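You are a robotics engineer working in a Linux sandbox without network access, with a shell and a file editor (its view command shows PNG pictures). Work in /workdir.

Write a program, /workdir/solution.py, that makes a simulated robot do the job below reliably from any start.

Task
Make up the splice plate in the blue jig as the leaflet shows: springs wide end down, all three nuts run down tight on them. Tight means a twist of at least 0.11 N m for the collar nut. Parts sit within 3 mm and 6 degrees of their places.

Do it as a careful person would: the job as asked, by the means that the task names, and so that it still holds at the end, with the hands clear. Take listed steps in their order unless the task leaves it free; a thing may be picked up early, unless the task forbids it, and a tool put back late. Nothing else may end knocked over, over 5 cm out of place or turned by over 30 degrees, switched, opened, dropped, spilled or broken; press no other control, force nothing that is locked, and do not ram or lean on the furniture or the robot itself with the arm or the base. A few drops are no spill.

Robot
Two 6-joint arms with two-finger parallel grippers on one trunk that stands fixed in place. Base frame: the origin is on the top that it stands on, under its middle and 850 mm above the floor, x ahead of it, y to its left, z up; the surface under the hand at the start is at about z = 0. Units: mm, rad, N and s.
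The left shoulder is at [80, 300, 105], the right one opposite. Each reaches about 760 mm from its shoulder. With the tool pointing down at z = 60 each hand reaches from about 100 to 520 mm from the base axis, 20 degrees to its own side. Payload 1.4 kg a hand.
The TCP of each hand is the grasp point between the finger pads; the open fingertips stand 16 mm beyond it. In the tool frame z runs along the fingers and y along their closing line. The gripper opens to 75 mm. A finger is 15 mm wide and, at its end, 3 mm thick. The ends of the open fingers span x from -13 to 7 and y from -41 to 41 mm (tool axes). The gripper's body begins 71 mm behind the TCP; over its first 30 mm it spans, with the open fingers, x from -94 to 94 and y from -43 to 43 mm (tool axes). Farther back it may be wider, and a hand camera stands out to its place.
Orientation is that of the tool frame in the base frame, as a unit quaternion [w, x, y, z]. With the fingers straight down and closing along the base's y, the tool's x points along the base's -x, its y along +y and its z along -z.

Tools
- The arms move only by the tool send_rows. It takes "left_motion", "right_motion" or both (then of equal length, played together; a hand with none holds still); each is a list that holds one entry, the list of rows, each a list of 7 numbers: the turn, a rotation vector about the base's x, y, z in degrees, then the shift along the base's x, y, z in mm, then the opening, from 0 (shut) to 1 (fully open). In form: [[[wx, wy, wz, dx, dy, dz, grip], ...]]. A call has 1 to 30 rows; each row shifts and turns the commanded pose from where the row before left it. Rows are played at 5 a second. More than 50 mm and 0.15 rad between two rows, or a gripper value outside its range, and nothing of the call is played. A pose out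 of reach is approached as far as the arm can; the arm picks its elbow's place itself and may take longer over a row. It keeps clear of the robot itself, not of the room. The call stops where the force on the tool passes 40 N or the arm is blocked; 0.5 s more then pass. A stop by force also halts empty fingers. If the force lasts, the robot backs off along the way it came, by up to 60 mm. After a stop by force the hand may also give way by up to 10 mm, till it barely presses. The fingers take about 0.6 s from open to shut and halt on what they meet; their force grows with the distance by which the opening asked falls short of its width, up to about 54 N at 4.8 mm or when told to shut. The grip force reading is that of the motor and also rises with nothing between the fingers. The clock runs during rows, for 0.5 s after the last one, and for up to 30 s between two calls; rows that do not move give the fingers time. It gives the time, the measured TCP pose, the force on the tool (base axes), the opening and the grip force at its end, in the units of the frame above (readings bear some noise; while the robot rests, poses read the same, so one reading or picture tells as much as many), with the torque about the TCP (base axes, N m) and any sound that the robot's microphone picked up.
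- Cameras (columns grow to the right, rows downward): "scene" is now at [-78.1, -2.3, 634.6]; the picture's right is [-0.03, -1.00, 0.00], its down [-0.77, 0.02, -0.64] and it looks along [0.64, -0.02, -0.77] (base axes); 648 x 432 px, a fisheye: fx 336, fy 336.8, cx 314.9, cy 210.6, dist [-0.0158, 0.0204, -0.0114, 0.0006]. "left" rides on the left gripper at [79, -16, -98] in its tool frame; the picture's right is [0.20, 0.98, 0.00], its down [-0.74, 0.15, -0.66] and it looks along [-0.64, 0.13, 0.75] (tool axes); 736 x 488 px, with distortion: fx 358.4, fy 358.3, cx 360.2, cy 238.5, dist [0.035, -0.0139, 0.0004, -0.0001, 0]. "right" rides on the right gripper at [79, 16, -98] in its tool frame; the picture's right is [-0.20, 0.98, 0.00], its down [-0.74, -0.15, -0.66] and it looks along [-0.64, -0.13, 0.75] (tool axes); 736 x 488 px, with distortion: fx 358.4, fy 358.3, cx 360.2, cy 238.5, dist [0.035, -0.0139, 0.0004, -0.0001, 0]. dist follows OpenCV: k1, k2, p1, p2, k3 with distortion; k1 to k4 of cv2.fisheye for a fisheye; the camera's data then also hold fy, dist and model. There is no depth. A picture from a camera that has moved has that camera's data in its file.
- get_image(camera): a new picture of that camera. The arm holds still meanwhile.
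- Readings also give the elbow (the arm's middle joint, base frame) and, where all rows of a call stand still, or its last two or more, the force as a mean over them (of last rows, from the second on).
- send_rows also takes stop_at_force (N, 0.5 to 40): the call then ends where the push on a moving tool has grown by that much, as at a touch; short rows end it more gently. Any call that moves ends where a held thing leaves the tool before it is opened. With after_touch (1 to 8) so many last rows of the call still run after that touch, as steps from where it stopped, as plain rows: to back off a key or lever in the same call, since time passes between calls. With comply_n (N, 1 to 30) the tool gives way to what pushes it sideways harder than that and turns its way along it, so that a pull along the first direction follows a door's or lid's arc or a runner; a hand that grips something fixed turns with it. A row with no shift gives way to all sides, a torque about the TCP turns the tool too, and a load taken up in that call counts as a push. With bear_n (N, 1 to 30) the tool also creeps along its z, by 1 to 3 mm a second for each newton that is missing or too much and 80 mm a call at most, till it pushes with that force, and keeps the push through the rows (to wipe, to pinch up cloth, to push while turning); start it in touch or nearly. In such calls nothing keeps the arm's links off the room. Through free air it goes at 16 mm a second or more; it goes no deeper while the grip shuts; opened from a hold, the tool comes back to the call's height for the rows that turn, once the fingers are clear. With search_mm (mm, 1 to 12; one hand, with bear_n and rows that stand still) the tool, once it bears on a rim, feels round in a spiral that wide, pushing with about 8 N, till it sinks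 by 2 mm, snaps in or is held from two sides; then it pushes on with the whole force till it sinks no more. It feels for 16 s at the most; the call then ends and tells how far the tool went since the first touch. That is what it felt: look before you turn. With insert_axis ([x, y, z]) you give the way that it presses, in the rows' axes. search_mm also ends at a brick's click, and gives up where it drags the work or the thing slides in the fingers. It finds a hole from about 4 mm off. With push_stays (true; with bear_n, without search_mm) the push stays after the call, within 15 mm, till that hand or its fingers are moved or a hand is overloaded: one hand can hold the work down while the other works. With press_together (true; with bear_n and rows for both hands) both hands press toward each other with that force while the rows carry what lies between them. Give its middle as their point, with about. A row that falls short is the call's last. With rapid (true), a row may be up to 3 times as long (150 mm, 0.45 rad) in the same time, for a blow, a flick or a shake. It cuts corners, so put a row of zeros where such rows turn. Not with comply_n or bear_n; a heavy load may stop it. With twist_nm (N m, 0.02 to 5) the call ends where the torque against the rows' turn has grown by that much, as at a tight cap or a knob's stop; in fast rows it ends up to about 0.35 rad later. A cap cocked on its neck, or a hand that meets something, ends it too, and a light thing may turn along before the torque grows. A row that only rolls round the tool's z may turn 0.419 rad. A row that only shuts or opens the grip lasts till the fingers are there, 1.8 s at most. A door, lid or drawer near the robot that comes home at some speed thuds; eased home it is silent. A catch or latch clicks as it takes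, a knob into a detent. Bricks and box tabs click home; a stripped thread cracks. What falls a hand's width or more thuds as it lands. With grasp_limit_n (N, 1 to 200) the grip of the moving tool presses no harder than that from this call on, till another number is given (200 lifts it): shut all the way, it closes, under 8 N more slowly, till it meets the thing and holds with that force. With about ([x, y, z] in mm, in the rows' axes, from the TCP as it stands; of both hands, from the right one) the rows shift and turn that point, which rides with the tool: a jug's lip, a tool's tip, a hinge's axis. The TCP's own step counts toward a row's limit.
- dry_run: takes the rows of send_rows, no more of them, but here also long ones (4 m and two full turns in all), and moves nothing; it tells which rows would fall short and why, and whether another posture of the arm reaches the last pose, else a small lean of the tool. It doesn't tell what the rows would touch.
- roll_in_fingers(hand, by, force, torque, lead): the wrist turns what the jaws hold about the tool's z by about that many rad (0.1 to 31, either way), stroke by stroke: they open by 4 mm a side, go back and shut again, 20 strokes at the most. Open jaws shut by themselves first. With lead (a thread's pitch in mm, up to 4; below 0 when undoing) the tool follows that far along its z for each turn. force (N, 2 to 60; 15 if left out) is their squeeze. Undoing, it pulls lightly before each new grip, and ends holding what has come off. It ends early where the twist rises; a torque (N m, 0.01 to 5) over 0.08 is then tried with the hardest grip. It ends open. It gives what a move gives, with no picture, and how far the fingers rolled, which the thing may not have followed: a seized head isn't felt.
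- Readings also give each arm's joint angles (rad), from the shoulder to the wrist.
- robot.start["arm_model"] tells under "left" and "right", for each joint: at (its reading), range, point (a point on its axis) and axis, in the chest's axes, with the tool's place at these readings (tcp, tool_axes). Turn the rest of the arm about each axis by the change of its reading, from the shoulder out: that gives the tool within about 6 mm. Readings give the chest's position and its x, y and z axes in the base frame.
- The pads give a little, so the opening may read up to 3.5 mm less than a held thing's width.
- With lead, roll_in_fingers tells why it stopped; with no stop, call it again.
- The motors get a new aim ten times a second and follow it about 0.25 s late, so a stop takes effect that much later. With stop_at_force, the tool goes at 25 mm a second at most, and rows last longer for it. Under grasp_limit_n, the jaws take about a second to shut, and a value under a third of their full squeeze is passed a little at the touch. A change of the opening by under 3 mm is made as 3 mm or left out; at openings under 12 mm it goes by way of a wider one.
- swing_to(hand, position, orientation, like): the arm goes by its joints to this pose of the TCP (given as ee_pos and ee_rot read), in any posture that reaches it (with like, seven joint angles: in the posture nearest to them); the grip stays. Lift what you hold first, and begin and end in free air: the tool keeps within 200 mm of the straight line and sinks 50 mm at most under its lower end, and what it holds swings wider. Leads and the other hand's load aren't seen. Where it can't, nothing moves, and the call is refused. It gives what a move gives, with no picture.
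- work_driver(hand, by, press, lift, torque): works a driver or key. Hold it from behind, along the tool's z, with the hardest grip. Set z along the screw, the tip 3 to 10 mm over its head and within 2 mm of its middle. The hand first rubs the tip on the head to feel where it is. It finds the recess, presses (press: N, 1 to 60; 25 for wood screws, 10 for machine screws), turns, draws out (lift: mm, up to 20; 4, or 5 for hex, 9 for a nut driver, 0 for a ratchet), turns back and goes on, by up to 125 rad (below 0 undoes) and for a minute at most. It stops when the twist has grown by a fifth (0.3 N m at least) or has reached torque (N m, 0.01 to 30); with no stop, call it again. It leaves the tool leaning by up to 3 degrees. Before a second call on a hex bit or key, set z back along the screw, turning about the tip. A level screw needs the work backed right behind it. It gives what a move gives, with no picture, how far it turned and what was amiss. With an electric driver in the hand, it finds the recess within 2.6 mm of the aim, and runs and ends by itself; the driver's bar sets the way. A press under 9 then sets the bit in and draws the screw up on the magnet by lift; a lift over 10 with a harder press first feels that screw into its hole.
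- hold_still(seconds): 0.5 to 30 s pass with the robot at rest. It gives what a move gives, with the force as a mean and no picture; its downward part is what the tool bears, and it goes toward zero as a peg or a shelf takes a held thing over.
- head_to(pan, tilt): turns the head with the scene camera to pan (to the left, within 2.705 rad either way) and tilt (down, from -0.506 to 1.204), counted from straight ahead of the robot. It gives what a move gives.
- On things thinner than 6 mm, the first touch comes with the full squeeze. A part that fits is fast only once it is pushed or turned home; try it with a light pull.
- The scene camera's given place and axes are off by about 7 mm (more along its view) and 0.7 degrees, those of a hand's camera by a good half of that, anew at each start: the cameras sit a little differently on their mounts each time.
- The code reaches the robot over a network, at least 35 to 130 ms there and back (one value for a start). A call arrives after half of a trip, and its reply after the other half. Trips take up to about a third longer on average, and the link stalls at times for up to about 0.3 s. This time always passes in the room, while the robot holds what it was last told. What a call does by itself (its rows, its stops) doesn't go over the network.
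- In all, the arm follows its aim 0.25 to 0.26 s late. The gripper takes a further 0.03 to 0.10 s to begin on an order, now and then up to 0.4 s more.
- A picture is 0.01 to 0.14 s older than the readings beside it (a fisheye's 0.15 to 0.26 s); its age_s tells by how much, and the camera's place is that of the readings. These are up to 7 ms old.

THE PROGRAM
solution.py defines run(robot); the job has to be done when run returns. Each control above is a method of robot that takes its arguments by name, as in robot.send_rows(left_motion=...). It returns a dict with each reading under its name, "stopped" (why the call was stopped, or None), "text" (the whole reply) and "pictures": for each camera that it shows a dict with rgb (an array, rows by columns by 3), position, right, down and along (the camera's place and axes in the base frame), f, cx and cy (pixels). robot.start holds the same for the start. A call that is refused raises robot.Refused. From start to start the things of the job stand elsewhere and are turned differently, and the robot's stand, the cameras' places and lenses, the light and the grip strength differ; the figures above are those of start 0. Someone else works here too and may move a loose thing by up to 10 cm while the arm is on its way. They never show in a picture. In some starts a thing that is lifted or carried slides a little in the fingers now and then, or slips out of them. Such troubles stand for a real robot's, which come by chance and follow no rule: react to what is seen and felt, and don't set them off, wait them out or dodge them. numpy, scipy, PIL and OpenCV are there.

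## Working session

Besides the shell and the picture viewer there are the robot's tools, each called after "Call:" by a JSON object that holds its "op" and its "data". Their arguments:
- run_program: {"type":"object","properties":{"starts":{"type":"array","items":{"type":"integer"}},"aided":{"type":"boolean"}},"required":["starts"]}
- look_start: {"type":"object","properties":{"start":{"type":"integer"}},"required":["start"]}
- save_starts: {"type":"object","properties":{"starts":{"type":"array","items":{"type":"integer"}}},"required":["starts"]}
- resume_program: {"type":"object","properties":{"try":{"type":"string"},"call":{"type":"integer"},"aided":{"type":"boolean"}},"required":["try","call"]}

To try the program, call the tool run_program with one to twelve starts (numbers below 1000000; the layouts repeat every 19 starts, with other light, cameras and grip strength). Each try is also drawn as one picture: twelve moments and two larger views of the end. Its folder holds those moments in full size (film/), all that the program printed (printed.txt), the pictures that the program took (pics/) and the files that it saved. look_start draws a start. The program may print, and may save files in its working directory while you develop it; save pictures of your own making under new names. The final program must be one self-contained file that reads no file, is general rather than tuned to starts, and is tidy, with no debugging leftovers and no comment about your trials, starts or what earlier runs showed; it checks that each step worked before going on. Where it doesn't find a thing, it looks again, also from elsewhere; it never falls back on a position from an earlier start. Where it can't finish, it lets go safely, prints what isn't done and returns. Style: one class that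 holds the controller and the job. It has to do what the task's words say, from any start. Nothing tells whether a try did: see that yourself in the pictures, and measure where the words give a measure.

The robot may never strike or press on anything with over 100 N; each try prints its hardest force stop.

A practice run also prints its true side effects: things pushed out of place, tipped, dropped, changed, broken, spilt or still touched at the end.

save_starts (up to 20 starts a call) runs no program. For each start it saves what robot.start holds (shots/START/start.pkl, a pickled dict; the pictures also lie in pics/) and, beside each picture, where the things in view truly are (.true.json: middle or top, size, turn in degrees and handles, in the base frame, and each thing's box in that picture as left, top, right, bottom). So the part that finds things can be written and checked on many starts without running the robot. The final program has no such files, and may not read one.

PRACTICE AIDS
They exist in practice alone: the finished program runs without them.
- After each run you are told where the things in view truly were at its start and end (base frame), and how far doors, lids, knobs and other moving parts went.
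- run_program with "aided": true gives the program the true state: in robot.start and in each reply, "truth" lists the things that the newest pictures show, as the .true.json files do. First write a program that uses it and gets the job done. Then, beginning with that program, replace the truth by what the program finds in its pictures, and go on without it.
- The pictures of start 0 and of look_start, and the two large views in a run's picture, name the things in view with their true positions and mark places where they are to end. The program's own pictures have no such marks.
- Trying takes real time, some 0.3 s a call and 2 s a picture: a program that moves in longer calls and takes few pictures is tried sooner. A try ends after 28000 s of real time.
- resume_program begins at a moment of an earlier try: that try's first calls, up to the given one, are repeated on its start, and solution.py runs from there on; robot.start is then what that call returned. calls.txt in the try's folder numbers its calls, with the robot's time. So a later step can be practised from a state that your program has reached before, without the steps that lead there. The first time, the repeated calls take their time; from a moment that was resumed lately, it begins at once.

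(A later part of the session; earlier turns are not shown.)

```bash
cd /workdir; wc -l src/*.py; ls dev
```

```text
   82 src/10_geometry.py
  192 src/20_shapes.py
  175 src/25_parts.py
  246 src/30_vision.py
  157 src/35_recognise.py
   70 src/40_arm.py
  133 src/50_job.py
   91 src/55_motion.py
  223 src/60_plan.py
  152 src/65_moves.py
   89 src/70_measure.py
  146 src/75_handle.py
   62 src/80_nuts.py
  111 src/85_job.py
 1929 total
base0.py
bias.py
bias2.py
build.sh
busy.py
cal0.pkl
calib0.py
calib1.py
calib2.py
calib3.py
calib4.py
ck.py
dbg.py
det.py
det2.py
det3.py
det4.py
devjob.py
e1.py
e2.py
e3.py
e4.py
e5.py
e6.py
e7.py
fing.py
fing2.py
fing3.py
lib.py
mont.py
nutlog.sh
plantest.py
plot.py
raw.py
rec.py
scan2.py
show.py
spr2.py
spring.py
surv.py
t.py
table.py
tr.py
truth19.pkl
tune.py
vis0.py
```

```bash
cd /workdir; cat src/10_geometry.py src/20_shapes.py src/25_parts.py
```

```text
"""Make up the splice plate in the blue jig: bolts, plate, washers, springs, nuts.

Everything is planned in the jig's frame: the origin lies on the bench under the middle pocket,
x points to the leaflet, y along the jig and z up. Lengths are in mm, angles in degrees unless
they are joint angles, and poses are 4 x 4 matrices. The arms' readings are several mm and degrees
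off, so a joint-space correction is learned from the hand cameras' views of the jig and the board,
and every part is measured by fitting its outline to a close picture before it is gripped or set in.
"""
from contextlib import suppress
from functools import lru_cache
from itertools import groupby, product
from types import SimpleNamespace

import cv2
import numpy as np
from scipy.spatial.transform import Rotation

EX, EY, EZ = np.eye(3)


# ------------------------------------------------------------------------------------- geometry

def turn(axis, degrees):
    """The rotation matrix for a turn about a unit axis."""
    return Rotation.from_rotvec(np.multiply(axis, degrees), degrees=True).as_matrix()


def pose_of(position=(0, 0, 0), rotation=np.eye(3)):
    pose = np.eye(4)
    pose[:3, :3], pose[:3, 3] = rotation, position
    return pose


def inverse(pose):
    return pose_of(-pose[:3, 3] @ pose[:3, :3], pose[:3, :3].T)


def apply(pose, points):
    return np.asarray(points, float) @ pose[:3, :3].T + pose[:3, 3]


def shifted(pose, shift):
    return pose_of(pose[:3, 3] + shift, pose[:3, :3])


def backed(pose, distance):
    """A tool pose drawn back along its fingers."""
    return shifted(pose, -distance * pose[:3, 2])


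def nudged(pose, step):
    """The pose after a step: a shift and a rotation vector about the pose's own origin."""
    return pose_of(pose[:3, 3] + step[:3], turn(step[3:], 1) @ pose[:3, :3])


def step_between(start, end):
    rotation = Rotation.from_matrix(end[:3, :3] @ start[:3, :3].T)
    return np.r_[end[:3, 3] - start[:3, 3], rotation.as_rotvec(degrees=True)]


def unit(vectors):
    return vectors / np.maximum(np.linalg.norm(vectors, axis=-1, keepdims=True), 1e-9)


def lean_of(pose):
    """How far the pose's z axis is from straight up."""
    return np.degrees(np.arccos(np.clip(pose[2, 2], -1, 1)))


def bearing(vector):
    return np.degrees(np.arctan2(vector[1], vector[0]))


def wrapped(degrees, period=360):
    return (degrees + period / 2) % period - period / 2


def gap(first, second):
    """The level distance between two poses."""
    return np.linalg.norm(first[:2, 3] - second[:2, 3])


# --------------------------------------------------------------------------------------- shapes
# An edge list has a row for each point on an edge: its place and the edge's direction there.
# A solid is a function that tells how far points lie outside a body (below zero inside it).

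def polyline(corners, spacing, closed=False):
    corners = np.array(corners, float)
    rows = []
    for start, end in zip(corners, np.roll(corners, -1, 0) if closed else corners[1:]):
        count = max(1, round(np.linalg.norm(end - start) / spacing))
        along = (np.arange(count)[:, None] + 0.5) / count
        rows.append(np.c_[start + along * (end - start), np.tile(unit(end - start), (count, 1))])
    return np.vstack(rows)


def rectangle(x, y, half_x, half_y, z, spacing):
    """A level rectangle, anticlockwise seen from above."""
    return polyline([(x + i * half_x, y + j * half_y, z) for i, j in ((-1, -1), (1, -1), (1, 1), (-1, 1))],
                    spacing, closed=True)


def circle(radius, z, count):
    angle = np.arange(count) * 2 * np.pi / count
    cos, sin, zero = np.cos(angle), np.sin(angle), np.zeros(count)
    return np.c_[radius * cos, radius * sin, zero + z, -sin, cos, zero]


def flanks(radius, bottom, top, eye, spacing=2.0):
    """The two lines that bound an upright cylinder as seen from the eye."""
    angles = np.arctan2(eye[1], eye[0]) + np.array([-1, 1]) * np.arccos(min(1, radius / (np.hypot(*eye[:2]) + 1e-6)))
    return np.vstack([polyline([(radius * np.cos(angle), radius * np.sin(angle), z) for z in (bottom, top)], spacing)
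                      for angle in angles])


def placed(pose, edges):
    return np.c_[apply(pose, edges[:, :3]), edges[:, 3:] @ pose[:3, :3].T]


def box(points, half_x, half_y, bottom, top, x=0.0, y=0.0):
    return np.maximum(np.maximum(np.abs(points[..., 0] - x) - half_x, np.abs(points[..., 1] - y) - half_y),
                      np.maximum(bottom - points[..., 2], points[..., 2] - top))


def tube(points, outer, inner, bottom, top):
    radius = np.hypot(points[..., 0], points[..., 1])
    return np.maximum(np.maximum(radius - outer, inner - radius),
                      np.maximum(bottom - points[..., 2], points[..., 2] - top))


def unhidden(edges, eye, solid, depth):
    """The edges whose line of sight to the eye does not pass through a solid within depth."""
    path = edges[:, None, :3] + np.geomspace(0.8, depth, 22)[:, None] * unit(eye - edges[:, :3])[:, None]
    return edges[solid(path).min(1) > -0.25]


# The fixtures.

BOARD_TOP, JIG_TOP, FRAME_TOP, POCKET_FLOOR, PITCH = 12.0, 27.8, 36.0, 26.0, 100.0
BOLT_TOP, PLATE_SEAT = POCKET_FLOOR + 52, 37.0
BOARD_X, BOARD_Y = (-100.0, 290.0), 425.0
POCKETS = (PITCH, 0.0, -PITCH)
STRIP_TOP, BLOCK_TOP, BATTEN_TOP = 18.0, 21.0, 24.0
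GROUND_HEIGHTS = (0.0, BOARD_TOP, STRIP_TOP, BLOCK_TOP, POCKET_FLOOR + 1, BATTEN_TOP + 6, FRAME_TOP, PLATE_SEAT + 6)
# The wooden blocks, battens and strips that are fixed to the board: x, y, half sizes and top.
RESTS = ([(0, y, 24, 10, BLOCK_TOP) for y in (-255, -320, -385)] + [(0, y, 34, 6, BATTEN_TOP) for y in (233, 353)]
         + [(x, 320, 3, 90, STRIP_TOP) for x in (90.5, 109.5)])
# The fixtures' rounded edges show this far below their tops.
BEVEL = 1.2
LEAFLET_FOOT, LEAFLET_BACK, LEAFLET_SIDE, LEAFLET_TOP, LEAFLET_SLOPE = 96.0, 290.0, 210.0, 277.0, 0.506


def leaflet_solid(points):
    x, y, z = np.moveaxis(points, -1, 0)
    front = (LEAFLET_FOOT + LEAFLET_SLOPE * (z - BOARD_TOP) - x) / np.hypot(1, LEAFLET_SLOPE)
    return np.maximum(np.maximum(np.abs(y) - LEAFLET_SIDE, z - LEAFLET_TOP), np.maximum(x - LEAFLET_BACK, front))


def jig_solid(points):
    frames = [np.maximum(box(points, 20, 30, 0, FRAME_TOP, y=y), -box(points, 7, 18, POCKET_FLOOR, 99, y=y))
              for y in POCKETS]
    return np.min([box(points, 35.4, 135, 0, POCKET_FLOOR + 1), *frames], 0)


def board_solid(points):
    return np.minimum(points[..., 2], box(points, np.ptp(BOARD_X) / 2, BOARD_Y, -99, BOARD_TOP, np.mean(BOARD_X)))


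def about_board(points):
    """The space over and round the board in which loose parts are looked for."""
    return box(points, np.ptp(BOARD_X) / 2 + 50, BOARD_Y + 90, -999, 999, np.mean(BOARD_X) - 28)


def clutter_solid(points):
    """The rest of the bench, where tools and spare parts lie; beside the leaflet it begins farther out."""
    free = np.minimum(about_board(points), box(points, 108, 615, -999, 999, 203))
    return np.maximum(-free, points[..., 2] - 105)


def rests_solid(points):
    return np.min([box(points, half_x, half_y, 0, top, x, y) for x, y, half_x, half_y, top in RESTS], 0)


def fixtures_solid(points):
    return np.min([board_solid(points), rests_solid(points), jig_solid(points)], 0)


def board_edges():
    edges = rectangle(np.mean(BOARD_X), 0, np.ptp(BOARD_X) / 2, BOARD_Y, BOARD_TOP - BEVEL, 7)
    return edges[(edges[:, 0] < BOARD_X[1] - 1) | (np.abs(edges[:, 1]) > LEAFLET_SIDE + 40)]


def blue_edges(eye):
    """The borders of the jig's blue as seen from the eye, with the blue to their left."""
    rim = rectangle(0, 0, 35.7, 135, JIG_TOP, 5)
    rim[(np.cross(rim[:, 3:], EZ) * (eye - rim[:, :3])).sum(1) > 0, 2] = BOARD_TOP
    frames = np.vstack([rectangle(0, y, 20.2, 30, FRAME_TOP, 4) for y in POCKETS])
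    frames[:, 3:] *= -1
    return placed(pose_of(-EZ * BEVEL), np.vstack([rim, frames]))


def jig_edges():
    edges = [rectangle(0, 0, 35.4, 135, JIG_TOP, 5), rectangle(0, 0, 36, 135, BOARD_TOP, 6)]
    edges += [rectangle(0, y, *size) for y in POCKETS
              for size in ((20.2, 30, FRAME_TOP, 3), (7.95, 18.9, FRAME_TOP, 3), (20, 30, JIG_TOP, 6))]
    return placed(pose_of(-EZ * BEVEL), np.vstack(edges))


def fixture_edges():
    """All that the board and the jig show by themselves."""
    edges = [board_edges(), jig_edges()] + [rectangle(*rest[:4], z, 4) for rest in RESTS for z in (BOARD_TOP, rest[4])]
    edges += [rectangle(0, y, 6.4, 17.4, z, 3) for y in POCKETS for z in (POCKET_FLOOR, FRAME_TOP - 4)]
    edges += [placed(pose_of((x, y + aside, 0)), circle(3, FRAME_TOP, 8))
              for x, y, aside in product((-14.5, 14.5), POCKETS, (-24, 24))]
    return np.vstack(edges)


# The hand, in the tool frame.

FINGER_Z = np.array([-60.0, -48.0, -30.0, -11.0, 0.0, 15.0, 16.0])
FINGER_OUTER = np.array([24.0, 23.5, 16.1, 8.1, 5.95, 3.3, 3.1])
FINGER_INNER = 3.9 * (16 - FINGER_Z) / 68 - 0.4
FINGER_FAR = np.array([-70.0, -62.0, -46.5, -29.9, -20.3, -4.1, -3.0])
FINGER_NEAR, FINGER_TIP, FULL_OPENING = 7.0, 17.5, 75.0


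def finger_edges(opening):
    """The edges of both fingers that their own camera sees."""
    edges, tip = [], FINGER_Z[-1]
    for side in (-1, 1):
        inner, outer = side * (opening / 2 + FINGER_INNER), side * (opening / 2 + FINGER_OUTER)
        near = np.full(len(FINGER_Z), FINGER_NEAR)
        edges += [polyline(np.c_[near, outer, FINGER_Z][1:6], 2.5),
                  polyline(np.c_[near, inner, FINGER_Z][[1, 5]], 3),
                  polyline(np.c_[FINGER_FAR, inner, FINGER_Z][[3, 4, 6]], 2.5),
                  polyline([(FINGER_FAR[-1], inner[-1], tip), (FINGER_NEAR - 2, inner[-1], tip)], 1.5),
                  polyline([(FINGER_NEAR, inner[-1], tip), (FINGER_NEAR, outer[-1], tip)], 1.5)]
    return np.vstack(edges)


def finger_corners(opening, side):
    """One finger's four long edges, each as a row of points."""
    return np.array([np.c_[x, side * (opening / 2 + y), FINGER_Z]
                     for x in (np.full(len(FINGER_Z), FINGER_NEAR), FINGER_FAR) for y in (FINGER_INNER, FINGER_OUTER)])


def finger_solid(points, opening):
    x, y, z = np.moveaxis(points, -1, 0)
    far, inner, outer = (np.interp(z, FINGER_Z, line) for line in (FINGER_FAR, FINGER_INNER, FINGER_OUTER))
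    side = np.abs(y) - opening / 2
    return np.max([z - FINGER_Z[-1], x - FINGER_NEAR, far - x, inner - side, side - outer], 0)


def hand_solid(points, opening):
    return np.min([finger_solid(points, opening), box(points, 52, 43, -200, -64, -42),
                   box(points, 26, 38, -125, -73, 70), box(points, 52, opening / 2 + 26, -80, -58, -42)], 0)


@lru_cache(None)
def hand_points(opening):
    """Points on the fingers, the gripper's body and its camera, to keep them off things."""
    def block(*ranges):
        return np.stack(np.meshgrid(*[np.linspace(*limits) for limits in ranges]), -1).reshape(-1, 3)

    fingers = []
    for z in (FINGER_TIP, 9, 0, -11, -22, -34, -46, -60):
        far, inner, outer = (np.interp(z, FINGER_Z, line) for line in (FINGER_FAR, FINGER_INNER, FINGER_OUTER))
        across = block((far, FINGER_NEAR, 2 + int((FINGER_NEAR - far) / 13)), (inner, outer, 2), (z, z, 1))
        fingers += [(across + [0, opening / 2, 0]) * [1, side, 1] for side in (-1, 1)]
    return np.vstack(fingers + [block((-94, 10, 7), (-43, 43, 6), (-100, -62, 2)),
                                block((45, 96, 4), (-38, 38, 5), (-125, -73, 2)),
                                block((-78, -8, 2), (-35, 35, 2), (-200, -135, 3))])


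# The parts. Each has its origin in the middle of its underside and its z axis upward when it is set in.

def bolt_solid(points):
    return np.minimum(box(points, 16, 5.8, 0, 9.5), tube(points, np.minimum(5.8, 56 - points[..., 2]), -9, 0, 52))


def bolt_edges(eye):
    arc = np.radians(np.linspace(180, 90, 5))
    half = np.vstack([np.c_[6 * np.cos(arc) - 11, 6 * np.sin(arc)], (17, 6)])
    edges = [polyline(np.c_[np.vstack([half, -half]), np.full(12, z)], 2, closed=True) for z in (0, 9.5)]
    edges += [polyline([(*corner, 0), (*corner, 9.5)], 2) for corner in (half[-1], -half[-1])]
    brim = circle(5.9, 49.9, 16)
    brim = brim[brim[:, :2] @ unit(eye - EZ * 50)[:2] < 2]
    return np.vstack(edges + [flanks(5.9, 13, 50, eye), brim, circle(4.6, 52, 16)])


def plate_solid(points):
    holes = np.min([box(points, 9.2, 6.55, -9, 15, x) for x in POCKETS], 0)
    return np.maximum(box(points, 125, 24, 0, 6), -holes)


def plate_edges(_eye):
    return np.vstack([rectangle(0, 0, 125.2, 24.35, z, 4) for z in (0, 6)]
                     + [rectangle(x, 0, 9.2, 6.55, z, 2) for x in POCKETS for z in (0, 6)])


def washer_solid(points):
    return tube(points, 17.9, 8.2, 0, 2.6)


def washer_edges(_eye):
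    return np.vstack([circle(17.9, 0, 44), circle(17.9, 3, 44), circle(8.2, 0, 28), circle(8.2, 2.4, 28)])


def spring_solid(points):
    return tube(points, 16 - 0.18 * points[..., 2], 13.6 - 0.18 * points[..., 2], 0, 22)


def spring_edges(eye):
    """Those borders of the coil's wire that stand out against the background."""
    turns = np.linspace(0, 4.78, 330)
    radius, z = np.interp(turns, [0, 4.78], [14.85, 10.45]), np.interp(turns, [0.72, 4.06], [1.1, 21.2])
    wire = np.c_[radius * np.cos(2 * np.pi * turns), radius * np.sin(2 * np.pi * turns), z]
    rays, along = unit(wire - eye), unit(wire[2::2] - wire[:-2:2])
    aside = unit(np.cross(along, rays[1:-1:2]))
    points, along, aside = np.tile(wire[1:-1:2], (2, 1)), np.tile(along, (2, 1)), np.vstack([aside, -aside])
    nearest = np.minimum((unit(points + 1.8 * aside - eye) @ rays.T).max(1), 1)
    free = np.sqrt(2 - 2 * nearest) * np.linalg.norm(points - eye, axis=1) > 1.6
    return np.c_[points + aside, along][free]


def nut_solid(points):
    z = points[..., 2]
    flats = np.abs(points[..., :2] @ [[0, 0.866, 0.866], [1, 0.5, -0.5]]).max(-1) - 9
    bore = np.interp(z, [0, 1, 11.7, 13], [6.2, 5, 5, 6.2])
    return np.minimum(tube(points, np.interp(z, [1, 4.2], [13, 9]), bore, 0, 4.2),
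                      np.maximum(flats, tube(points, 22 - np.maximum(z, 11.6), bore, 0, 13)))


def nut_edges(_eye):
    rim = circle(1, 0, 12)[:, :2] * np.tile([10.4, 9.0], 6)[:, None]
    edges = [polyline(np.c_[rim, np.tile(z, 6)], 2, closed=True) for z in ((3.6, 4.2), (11.6, 12.75))]
    edges += [polyline([(*corner, 3.6), (*corner, 11.6)], 2.5) for corner in rim[::2]]
    return np.vstack(edges + [circle(13, 0, 36), circle(13, 1.1, 36), circle(5.05, 11.7, 20), circle(5.05, 1.3, 20)])


def attitudes(*families):
    """The ways a part may lie, from (tilt, step between the tilt's directions, turns about its own axis)."""
    return [[turn(EZ, direction) @ turn(EX, tilt) @ turn(EZ, own) for direction in range(0, 360, step) for own in turns]
            for tilt, step, turns in families]


def hold(width, step, level, bite, depth, cost=0.0, leans=range(-45, 46, 5)):
    """A way to grip a part across this width, every step degrees round it and at these leans to its axis.

    The level of the part lies a bite behind the fingertips, which go at most depth below that level.
    """
    return SimpleNamespace(width=width, step=step, level=level, bite=bite, depth=depth, cost=cost, leans=leans)


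# Each kind of part:
# - looks the same after a turn of repeat degrees, and is squeezed with that many N;
# - lies in one of its attitudes (the first is upright), or propped on something;
# - enters its place at the height mouth, twisted to and fro by twist if it sticks, and rests at seat;
# - is set in with the width of its first hold, and with the tool leaning by most_lean at most;
# - comes to stand when let go at one of the tilts rights_from, and lies on its side at the tilt side.

BOLT = SimpleNamespace(
    name='bolt', count=3, solid=bolt_solid, edges=bolt_edges, height=52, repeat=180, squeeze=50,
    attitudes=attitudes((0, 360, range(0, 180, 12)), (90, 12, [0]), (104, 15, [90])),
    propped=attitudes((72, 20, [0]), (108, 20, [0]), (22, 30, [90])),
    mouth=FRAME_TOP, twist=4, seat=POCKET_FLOOR, most_lean=0, rights_from=[0], side=90,
    holds=[hold(11.5, 15, 27, 8, 10), hold(11.5, 15, 41, 6, 20, 4, [*range(-110, -5, 5), *range(10, 140, 5)])])
PLATE = SimpleNamespace(
    name='plate', count=1, solid=plate_solid, edges=plate_edges, height=6, repeat=180, squeeze=200,
    mouth=BOLT_TOP, twist=0.7, seat=PLATE_SEAT, most_lean=30,
    holds=[hold(48, 180, 3, 6, 8), hold(48, 180, 3, 2.7, 2.7, 6)])
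WASHER = SimpleNamespace(
    name='washer', count=3, solid=washer_solid, edges=washer_edges, height=3, repeat=15, squeeze=20,
    attitudes=attitudes((0, 360, [0])), propped=attitudes((22, 40, [0])),
    mouth=BOLT_TOP, twist=0, seat=PLATE_SEAT + 6, most_lean=25, rights_from=[0], side=None,
    holds=[hold(36, 15, 1.5, 4, 6), hold(36, 15, 1.5, 1.2, 1.2, 6)])
SPRING = SimpleNamespace(
    name='spring', count=3, solid=spring_solid, edges=spring_edges, height=22, repeat=15, squeeze=15,
    attitudes=attitudes((0, 45, [0]), (102, 20, [0, 180]), (180, 60, [0])), propped=attitudes((30, 30, [0, 120, 240])),
    mouth=BOLT_TOP, twist=0, seat=PLATE_SEAT + 9, most_lean=25,
    rights_from=[0, 15, -15, 30, -30], side=102, holds=[hold(30, 15, 8, 5, 5.5, 0, range(-175, 181, 5))])
NUT = SimpleNamespace(
    name='nut', count=3, solid=nut_solid, edges=nut_edges, height=13, repeat=60, squeeze=25,
    attitudes=attitudes((0, 360, [0, 15, 30, 45]), (180, 360, [0, 20, 40]), (110, 15, [0])),
    propped=attitudes((37, 30, [0, 30]), (145, 40, [0])),
    mouth=BOLT_TOP, twist=0, seat=BOLT_TOP - 0.5, most_lean=0, rights_from=[0, 20, -20, 40, -40], side=110,
    holds=[hold(19, 60, 8.5, 3.5, 3.8), hold(20, 15, 8.5, 3.5, 3.8, 7),
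           hold(26, 30, 0.5, 3.5, 7, 0, [*range(-175, -55, 5), *range(60, 181, 5)])])
PLATE_UNDERSIDE = np.array(list(product(range(-120, 121, 4), range(-20, 21, 5), [0])))
STEPS = (BOLT, PLATE, WASHER, SPRING, NUT)
NOTHING = SimpleNamespace(kind=None, match=0.0)
FAINT, FAIR, SURE = 0.33, 0.45, 0.55
THREAD_LEAD, NUT_DOWN, TIGHT = 1.75, SPRING.seat + SPRING.height, 0.18


@lru_cache(None)
def outermost(edges_of):
    """The points on a part's edges as seen from two sides."""
    return np.vstack([edges_of(EX * 999)[:, :3], edges_of(EY * 999)[:, :3]])


@lru_cache(None)
def skin(edges_of):
    """A sparse set of points on a part."""
    points = outermost(edges_of)
    return points[np.unique(np.round(points / 5), axis=0, return_index=True)[1]]


def points_on(thing):
    return apply(thing.pose, skin(thing.kind.edges))


def without(things, one):
    return [thing for thing in things if thing is not one]


def middle(kind, pose):
    return apply(pose, EZ * kind.height / 2)


def clash(thing, other):
    """Whether two things that were seen cannot both be there."""
    if PLATE in (thing.kind, other.kind):
        return thing.kind is other.kind
    return np.linalg.norm(middle(thing.kind, thing.pose) - middle(other.kind, other.pose)) < 21


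def entry_height(kind):
    """The height of a part's underside below which its pocket or bolt holds it."""
    return max(kind.mouth - 4, kind.seat + 4.5)


def has_entered(thing, place):
    x, y, z = thing.pose[:3, 3]
    return lean_of(thing.pose) < 6 and np.hypot(x, y - place) < 7 and z < entry_height(thing.kind)


def sits(thing, place):
    """Whether a part other than a nut is home; one that was put right before may be a little farther off."""
    x, y, z = thing.pose[:3, 3]
    return (thing.kind is not NUT and has_entered(thing, place) and z < thing.kind.seat + 3
            and np.hypot(x, y - place) < 1.4 + 0.35 * max(1, thing.failures))


def lowest(kind, pose):
    """The height of a part's lowest point."""
    return apply(pose, outermost(kind.edges))[:, 2].min()
```

```bash
cd /workdir; cat src/30_vision.py src/35_recognise.py
```

```text
# --------------------------------------------------------------------------------------- vision

EDGE_WEIGHT, SIZE_DOUBT = 0.5, 0.013
# The weights of a match for a part that does not stand upright.
FALLEN, PROPPED = 0.95, 0.92


def make_view(picture, pose):
    """A picture with its camera's pose and the maps that outlines are matched against."""
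    rgb = np.asarray(picture['rgb'], np.float32)
    log = np.log(cv2.GaussianBlur(rgb, (0, 0), 0.7) + 25)
    gx, gy = cv2.Sobel(log, -1, 1, 0, scale=1 / 8), cv2.Sobel(log, -1, 0, 1, scale=1 / 8)
    energy = (gx * gx + gy * gy).sum(2)
    floor = max(0.02, 3 * np.sqrt(np.median(energy)))
    grain = np.dstack([(gx * gx - gy * gy).sum(2), 2 * (gx * gy).sum(2)]) / (energy + floor ** 2)[..., None]
    return SimpleNamespace(
        pose=pose, log=log, floor=floor, grain=grain, soft_grain=cv2.GaussianBlur(grain, (0, 0), 1.0),
        focal=np.array([picture['f'], picture.get('fy', picture['f'])]),
        centre=np.array([picture['cx'], picture['cy']]),
        dist=np.array(picture.get('dist', np.zeros(5)), float),
        fisheye=picture.get('model') == 'fisheye', clear=np.ones(log.shape[:2], np.uint8))


def camera_pose(picture):
    axes = np.array([picture['right'], picture['down'], picture['along']], float).T
    return pose_of(picture['position'], Rotation.from_matrix(axes).as_matrix())


def project(view, points):
    """The pixels of points; those far outside the field of view land outside the picture."""
    local = apply(inverse(view.pose), points)
    x, y = (local[..., i] / np.maximum(local[..., 2], 1.0) for i in (0, 1))
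    r2 = x * x + y * y
    if view.fisheye:
        radius = np.sqrt(r2) + 1e-9
        angle = np.arctan(radius)
        gain = angle * np.polyval(np.r_[view.dist[3::-1], 1], angle ** 2) / radius
        return np.stack([x * gain, y * gain], -1) * view.focal + view.centre
    k1, k2, p1, p2, k3 = view.dist
    x, y, r2 = np.clip(x, -5, 5), np.clip(y, -5, 5), np.minimum(r2, 2.5)
    gain = 1 + r2 * (k1 + r2 * (k2 + r2 * k3))
    return np.stack([x * gain + 2 * p1 * x * y + p2 * (r2 + 2 * x * x),
                     y * gain + p1 * (r2 + 2 * y * y) + 2 * p2 * x * y], -1) * view.focal + view.centre


def back_project(view, pixel, height):
    """The point at this height that a hand camera sees at a pixel."""
    matrix = np.array([[view.focal[0], 0, view.centre[0]], [0, view.focal[1], view.centre[1]], EZ])
    ideal = cv2.undistortPoints(np.array([[pixel]], float), matrix, view.dist).ravel()
    ray = view.pose[:3, :3] @ np.r_[ideal, 1]
    return view.pose[:3, 3] + ray * (height - view.pose[2, 3]) / min(ray[2], -1e-3)


def sample(image, pixels):
    """The image's values at a two-dimensional array of pixels; zero outside the image."""
    return cv2.remap(image, pixels.astype(np.float32), None, cv2.INTER_LINEAR)


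def in_sight(view, pixels):
    column, row = np.round(pixels).astype(int).T
    height, width = view.clear.shape
    inside = (column > 3) & (column < width - 4) & (row > 3) & (row < height - 4)
    inside[inside] = view.clear[row[inside], column[inside]] > 0
    return inside


def blueness(view):
    return np.clip((view.log[..., 2] - np.maximum(view.log[..., 0], view.log[..., 1]) - 0.08) / 0.25, 0, 1)


def greenness(view):
    red, green, blue = np.moveaxis(view.log, -1, 0)
    return np.clip(np.minimum(green - red - 0.05, green - blue + 0.03) / 0.12, 0, 1)


def steeliness(view):
    warmth = np.clip((view.log[..., 0] - view.log[..., 2] - 0.25) / 0.2, 0, 1)
    return (1 - np.max([greenness(view), blueness(view), warmth], 0)) * view.clear


def trace(view, edges):
    """The edge points in sight, with their pixels and the edges' normals in the picture."""
    pixels = project(view, edges[:, :3])
    seen = in_sight(view, pixels)
    edges, pixels = edges[seen], pixels[seen]
    along = unit(project(view, edges[:, :3] + 0.5 * edges[:, 3:]) - pixels)
    return edges, pixels, np.c_[-along[:, 1], along[:, 0]]


def grain_match(grain, pixels, normals):
    """For each row of pixels, how well the picture's edges run across the normals (-1 to 1)."""
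    values = sample(grain, pixels)
    return values[..., 0] * (normals[:, 0] ** 2 - normals[:, 1] ** 2) + values[..., 1] * 2 * normals.prod(1)


def support(view, edges):
    """How well the edges in sight match the picture: in the mean, and in their worst direction."""
    shown, pixels, normals = trace(view, edges)
    if len(shown) < 8:
        return 0.0, 0.0
    match = grain_match(view.grain, pixels[None], normals)[0]
    weights = (circle(1, 0, 16)[:8, :2] @ normals.T) ** 4
    return np.array([match.mean(), (weights @ match / (weights.sum(1) + 1)).min()]) * min(1, 0.3 + len(shown) / len(edges))


def find_edges(view, edges, reach, shade=None):
    """Seeks the picture's edge across each edge point, within reach pixels.

    With a shade map the edge must be a step of that map, down toward the right of its direction.
    Returns the points, the distances to the edges found and their gradients by the points' places.
    """
    edges, pixels, normals = trace(view, edges)
    if len(edges) == 0:
        return np.zeros((0, 3)), np.zeros(0), np.zeros((0, 3))
    points = edges[:, :3]
    gradient = np.stack([((project(view, points + 0.2 * axis) - pixels) * normals).sum(1) / 0.2
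                         for axis in np.eye(3)], -1)
    offsets = np.arange(-reach - 1.0, reach + 1.1, 0.5 if reach < 6 else 1.0)
    across = pixels[:, None] + offsets[:, None] * normals[:, None]
    image = view.log if shade is None else shade[..., None]
    ahead, aside = 0.8 * normals[:, None], normals[:, None, ::-1] * [1.1, -1.1]
    rise = sum(sample(image, across + k * aside + ahead) - sample(image, across + k * aside - ahead)
               for k in (-1, 0, 1)) / 4.8
    if shade is None:
        strength, least = np.linalg.norm(rise, axis=2), view.floor
    else:
        strength, least = -np.sign((np.cross(edges[:, 3:], EZ) * gradient).sum(1))[:, None] * rise, 0.08
    before, peak, after = strength[:, :-2], strength[:, 1:-1], strength[:, 2:]
    merit = (np.minimum(peak, 3 * least) * ((peak > before) & (peak >= after) & (peak > least))
             * np.exp(-0.5 * (offsets[1:-1] / (0.7 * reach)) ** 2))
    rows = np.flatnonzero(merit.max(1) > 0)
    best = merit[rows].argmax(1)
    a, b, c = before[rows, best], peak[rows, best], after[rows, best]
    distance = offsets[best + 1] + 0.5 * (offsets[1] - offsets[0]) * (a - c) / (a - 2 * b + c)
    return points[rows], distance, gradient[rows]


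def solve_step(found, origin, stiffness, offset, scale):
    """The robust step about origin that brings points onto their edges, and its information.

    The prior has this stiffness (inverse covariance) and lies at minus offset.
    """
    points, distance, gradient = (np.concatenate(column) for column in zip(*found))
    jacobian = np.c_[gradient, np.radians(np.cross(points - origin, gradient))]
    step = np.zeros(6)
    for _ in range(5):
        weight = EDGE_WEIGHT / max(scale, 1) ** 2 / (1 + ((distance - jacobian @ step) / scale) ** 2) ** 2
        information = jacobian.T * weight @ jacobian
        step = np.linalg.solve(information + stiffness, jacobian.T * weight @ distance - stiffness @ offset)
    return step, information


def fit_pose(views, edges_of, pose, prior, stiffness, reaches=(4, 3, 2, 2)):
    """Refines a pose so that edges_of(view, pose) lies on the pictures' edges."""
    for reach in reaches:
        found = [find_edges(view, edges_of(view, pose), reach) for view in views]
        step, _ = solve_step(found, pose[:3, 3], stiffness, step_between(prior, pose), reach / 2.5)
        pose = nudged(pose, step)
    return pose


def spread(*sigmas, axes=np.eye(3)):
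    """The stiffness of a prior with these standard deviations of shift and turn along the axes."""
    frame = np.kron(np.eye(2), axes)
    return frame @ np.diag(1 / np.square(sigmas)) @ frame.T


def best_shifts(view, edges, shifts, grain, count=1):
    """The shifts of a set of edges that match the picture best, each with its match."""
    shown, pixels, normals = trace(view, edges)
    if len(shown) < max(8, 0.3 * len(edges)):
        return []
    middle = shown[:, :3].mean(0)
    flow = np.stack([project(view, shown[:, :3] + axis) - pixels for axis in np.eye(3)])
    far = project(view, middle + shifts) - project(view, middle)
    near = shifts @ (project(view, middle + np.eye(3)) - project(view, middle))
    moved = pixels + np.tensordot(shifts, flow, 1) + (far - near)[:, None]
    match = grain_match(grain, moved, normals).mean(1)
    best = []
    for _ in range(count):
        index = match.argmax()
        best.append((match[index], shifts[index]))
        match[np.linalg.norm(shifts - shifts[index], axis=1) < 3] = -1
    return best


def shift_grid(radius, step, axes=(EX, EY)):
    line = np.arange(-radius, radius + 1e-6, step) if radius else np.zeros(1)
    grid = np.stack(np.meshgrid(*[line] * len(axes)), -1).reshape(-1, len(axes))
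    return grid[np.linalg.norm(grid, axis=1) <= radius + step / 2] @ np.array(axes)


def part_edges(view, kind, pose, screen=None):
    """The edges of a part at this pose that the view's camera can see."""
    eye = apply(inverse(pose), view.pose[:3, 3])
    edges = kind.edges(eye)
    if kind is not SPRING:
        edges = unhidden(edges, eye, kind.solid, 45)
    edges = placed(pose, edges)
    return edges if screen is None else unhidden(edges, view.pose[:3, 3], screen, 70)


def mean_over(image, region):
    return cv2.filter2D(image, -1, region / region.sum())


def plan_search(view, shades, corners, height, yaws, match_of):
    """The best match and the pose of a flat pattern in maps of a picture, laid out as seen from above."""
    cell = 3.0
    xs, ys = (np.arange(low, high, cell) for low, high in zip(*corners))
    pixels = project(view, np.stack(np.meshgrid(xs, ys, [height], indexing='ij'), -1)[:, :, 0])
    maps, line = [sample(shade, pixels) for shade in shades], np.arange(-55, 56) * cell
    patch = np.stack(np.meshgrid(line, line, [0], indexing='ij'), -1)[:, :, 0]
    best = (0.0, np.eye(4))
    for yaw in yaws:
        match = match_of(patch @ turn(EZ, yaw), *maps)
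        row, column = np.unravel_index(match.argmax(), match.shape)
        if match[row, column] > best[0]:
            best = (match[row, column], pose_of((xs[row], ys[column], 0), turn(EZ, yaw)))
    return best


def jig_in(view):
    """How well a picture from afar shows the jig (1 at best), and its frame within the robot's."""
    def match_of(points, blue, green):
        outside = box(points, 36, 135, -99, 99)
        frames = np.min([box(points, 20, 30, -99, 99, y=y) for y in POCKETS], 0) < 0
        ring = (outside > 3) & (outside < 18)
        return ((mean_over(blue, (outside < 0) & ~frames) - mean_over(blue, ring) - mean_over(blue, frames) / 2)
                * np.sqrt(np.clip(mean_over(green, ring), 0, 1)))

    return plan_search(view, (blueness(view), greenness(view)), ((0, -900), (800, 900)), JIG_TOP - 4,
                       range(-45, 46, 3), match_of)


def plate_in(view, height):
    """How well a picture shows a long steel slab at this height, and its pose."""
    def match_of(points, steel):
        outside = box(points, 125, 24, -99, 99)
        return mean_over(steel, outside < 0) - mean_over(steel, (outside > 3) & (outside < 15))

    match, pose = plan_search(view, [steeliness(view)], ((-200, -560), (290, 560)), height + PLATE.height,
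                              range(0, 180, 3), match_of)
    return match, shifted(pose, EZ * height)


def busy_spots(view):
    """Points about the board where the picture has strong edges in all directions, the busiest first."""
    strong = np.clip((np.linalg.norm(view.grain, axis=2) - 0.45) / 0.3, 0, 1) * view.clear
    grain = view.grain * strong[..., None]
    busy = (cv2.GaussianBlur(np.linalg.norm(grain, axis=2), (0, 0), 11)
            - np.linalg.norm(cv2.GaussianBlur(grain, (0, 0), 11), axis=2))
    peaks = np.argwhere((busy > 0.1) & (busy == cv2.dilate(busy, np.ones((31, 31)))))
    spots = [back_project(view, peak[::-1], 20.0) for peak in sorted(peaks, key=lambda peak: -busy[tuple(peak)])]
    eye = view.pose[:3, 3]
    return [spot for spot in spots if np.linalg.norm(spot - eye) < 350 and about_board(spot) < 0
            and spot[0] < BOARD_X[1] and leaflet_solid(np.linspace(spot, eye, 20)).min() > 0]


def well_seen(view, points):
    """Which of these points a picture shows from near by and with room round them."""
    eye = view.pose[:3, 3]
    framed = np.all([in_sight(view, project(view, points + shift)) for shift in [*shift_grid(25, 25), EZ * 45]], 0)
    unscreened = leaflet_solid(np.linspace(points, eye, 20)).min(0) > 0
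    return framed & unscreened & (np.linalg.norm(points - eye, axis=1) < 300)


def hull_mask(view, things):
    """The part of a picture that these things take up."""
    mask = np.zeros_like(view.clear)
    for thing in things:
        cv2.fillConvexPoly(mask, cv2.convexHull(project(view, points_on(thing)).round().astype(np.int32)), 1)
    return mask


def hushed(view, edges, things):
    """A view in which these known edges and things count for nothing."""
    edges, _, normals = trace(view, edges)
    ends = [project(view, edges[:, :3] + along * edges[:, 3:]).round().astype(int).tolist() for along in (-2, 2)]
    explained = cv2.dilate(hull_mask(view, things), np.ones((7, 7), np.uint8)).astype(np.float32)
    sectors = np.round(np.arctan2(normals[:, 1], normals[:, 0]) * 8 / np.pi) % 8
    for sector in np.unique(sectors):
        band = np.zeros_like(view.clear)
        for index in np.flatnonzero(sectors == sector):
            cv2.line(band, ends[0][index], ends[1][index], 1, 6)
        alike = unit(view.grain) @ [np.cos(sector * np.pi / 4), np.sin(sector * np.pi / 4)]
        explained = np.maximum(explained, band * np.clip((alike - 0.4) / 0.4, 0, 1))
    grain = (view.grain * (1 - explained[..., None])).astype(np.float32)
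    return SimpleNamespace(**{**vars(view), 'grain': grain, 'soft_grain': cv2.GaussianBlur(grain, (0, 0), 1.0)})


def resting(view, kind, rotation, spot, height):
    """The pose of a part that lies at this height, with its middle where the camera sees the spot."""
    pose = pose_of((0, 0, 0), rotation)
    pose[2, 3] = height - lowest(kind, pose)
    centre, ray = middle(kind, pose), spot - view.pose[:3, 3]
    return shifted(pose, spot + ray * (centre[2] - spot[2]) / ray[2] - centre)


def refined(view, kind, pose, sigmas, screen=None, axes=np.eye(3)):
    """A part fitted to the picture from a near pose, with how well it matches (1 at best)."""
    centre = pose_of(EZ * kind.height / 2)

    def edges_of(_view, centred):
        return part_edges(view, kind, centred @ inverse(centre), screen)

    prior, stiffness = pose @ centre, spread(*sigmas, axes=axes)
    pose = fit_pose([view], edges_of, prior, prior, stiffness)
    match = np.mean(support(view, edges_of(view, pose)))
    # A picture tells the distance only by the size, which blur falsifies: lean on the prior for it.
    ray = pose[:3, 3] - view.pose[:3, 3]
    pull = stiffness[:3, :3] @ ray
    pose = shifted(pose, ray * (pull @ (prior - pose)[:3, 3]) / (pull @ ray + 1 / SIZE_DOUBT ** 2))
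    return SimpleNamespace(kind=kind, pose=pose @ inverse(centre), match=match, failures=0)


def matches(view, kind, poses, shifts, screen=None):
    """Each pose at the one of these shifts that suits the picture best, the best first."""
    found = [(match, shifted(pose, shift)) for pose in poses
             for match, shift in best_shifts(view, part_edges(view, kind, pose, screen), shifts, view.soft_grain)]
    return [pose for _, pose in sorted(found, key=lambda item: -item[0])]


def best_of(things):
    return max(things, key=lambda thing: thing.match, default=NOTHING)


def best_fit(view, kind, poses, shifts, sigmas, screen=None, axes=np.eye(3)):
    """The best fit of a part near one of these poses, shifted by one of these shifts."""
    return best_of(refined(view, kind, pose, sigmas, screen, axes)
                   for pose in matches(view, kind, poses, shifts, screen)[:3])


def is_bare_board(view, thing):
    """Whether the picture shows mostly the green board where a thing should be."""
    return cv2.mean(greenness(view), hull_mask(view, [thing]))[0] > 0.62


def can_rest(kind, pose, height, ground):
    """Whether the ground has this height under a part, and leaves room for it."""
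    foot = np.r_[middle(kind, pose)[:2], height - 1]
    return ((ground(foot + shift_grid(6, 6)) < 0).any() and (ground(foot + shift_grid(9, 9) + EZ * 3) > 0).any()
            and ground(apply(pose, skin(kind.edges))).min() > -6.5)


def fits_on(view, kind, roughs, heights, ground, weight):
    """A part fitted from rough poses, set on each of the heights where it can rest; its match is weighted."""
    for rough, height in product(roughs, heights):
        pose = resting(view, kind, rough[:3, :3], middle(kind, rough), height)
        if can_rest(kind, pose, height, ground):
            tilt = 0.5 if lean_of(pose) % 180 == 0 else 8 if weight == PROPPED else 3
            thing = refined(view, kind, pose, (3, 3, tilt / 4 + 0.7, tilt, tilt, 15))
            thing.pose = resting(view, kind, thing.pose[:3, :3], middle(kind, thing.pose), height)
            thing.match, thing.weight, thing.rough, thing.height = thing.match * weight, weight, rough, height
            points = points_on(thing)
            propped = ground(points[points[:, 2] > height + 6]).min(initial=99) < 5.5
            if ground(points).min() > -6.5 and (propped or weight != PROPPED):
                yield thing


def polished(view, thing, ground):
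    """A fitted part after a finer search round it."""
    kind, owns = thing.kind, (0, 90, 180, 270) if thing.kind is SPRING else (0, 30) if thing.kind is NUT else [0]
    poses = [resting(view, kind, turn(EZ, yaw) @ thing.rough[:3, :3] @ turn(EZ, own), middle(kind, thing.pose),
                     thing.height) for yaw, own in product((-30, -15, -6, 0, 6, 15, 30), owns)]
    roughs = matches(view, kind, poses, shift_grid(6, 0.8))[:3]
    return best_of([thing, *fits_on(view, kind, roughs, [thing.height], ground, thing.weight)])


def recognise(view, spot, kinds, ground, reach=20):
    """The part of one of these kinds that lies at a spot in the picture, in whatever way."""
    around = spot * [1, 1, 0] + shift_grid(36, 9)
    uneven = any(np.ptp(np.sign(ground(around + EZ * (height + 2)))) for height in GROUND_HEIGHTS)
    families = ([(kind, kind.attitudes[0], 1.0) for kind in kinds]
                + [(kind, family, FALLEN) for kind in kinds for family in kind.attitudes[1:]]
                + [(kind, family, PROPPED) for kind in kinds for family in kind.propped if uneven])
    found = []
    for kind, rotations, weight in families:
        if weight == 1 or best_of(found).match < 0.72:
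            poses = [resting(view, kind, rotation, spot, BOARD_TOP) for rotation in rotations]
            roughs = matches(view, kind, poses, shift_grid(reach + kind.height / 2.5, 1.5))[:2]
            found.append(best_of(fits_on(view, kind, roughs, GROUND_HEIGHTS, ground, weight)))
    least = max(0.2, best_of(found).match - 0.2)
    found = sorted((thing for thing in found if thing.match > least), key=lambda thing: -thing.match)[:5]
    found = [polished(view, thing, ground) for thing in found if not is_bare_board(view, thing)]
    # Of fits that match about as well, the one that accounts for more of the picture's edges is right.
    strong = np.clip((np.linalg.norm(view.grain, axis=2) - 0.45) / 0.3, 0, 1) * view.clear
    covered = [strong[hull_mask(view, [thing]) > 0].sum() + 1 for thing in found]
    merits = [thing.match + 0.3 * cover / max(covered) for thing, cover in zip(found, covered)]
    return found[np.argmax(merits)] if found else NOTHING


def find_plate(view):
    """The plate where it lies level in a picture."""
    found = []
    for height in (BATTEN_TOP, STRIP_TOP, BOARD_TOP, FRAME_TOP):
        match, pose = plate_in(view, height)
        if match > 0.35:
            poses = [nudged(pose, np.r_[0, 0, 0, 0, 0, yaw]) for yaw in (-3, 0, 3)]
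            plate = best_fit(view, PLATE, poses, shift_grid(13, 1), (3, 3, 1, 0.7, 0.7, 15))
            if plate.kind and abs(fixtures_solid(apply(plate.pose, PLATE_UNDERSIDE)).min()) < 3:
                found.append(plate)
    return best_of(found)
```

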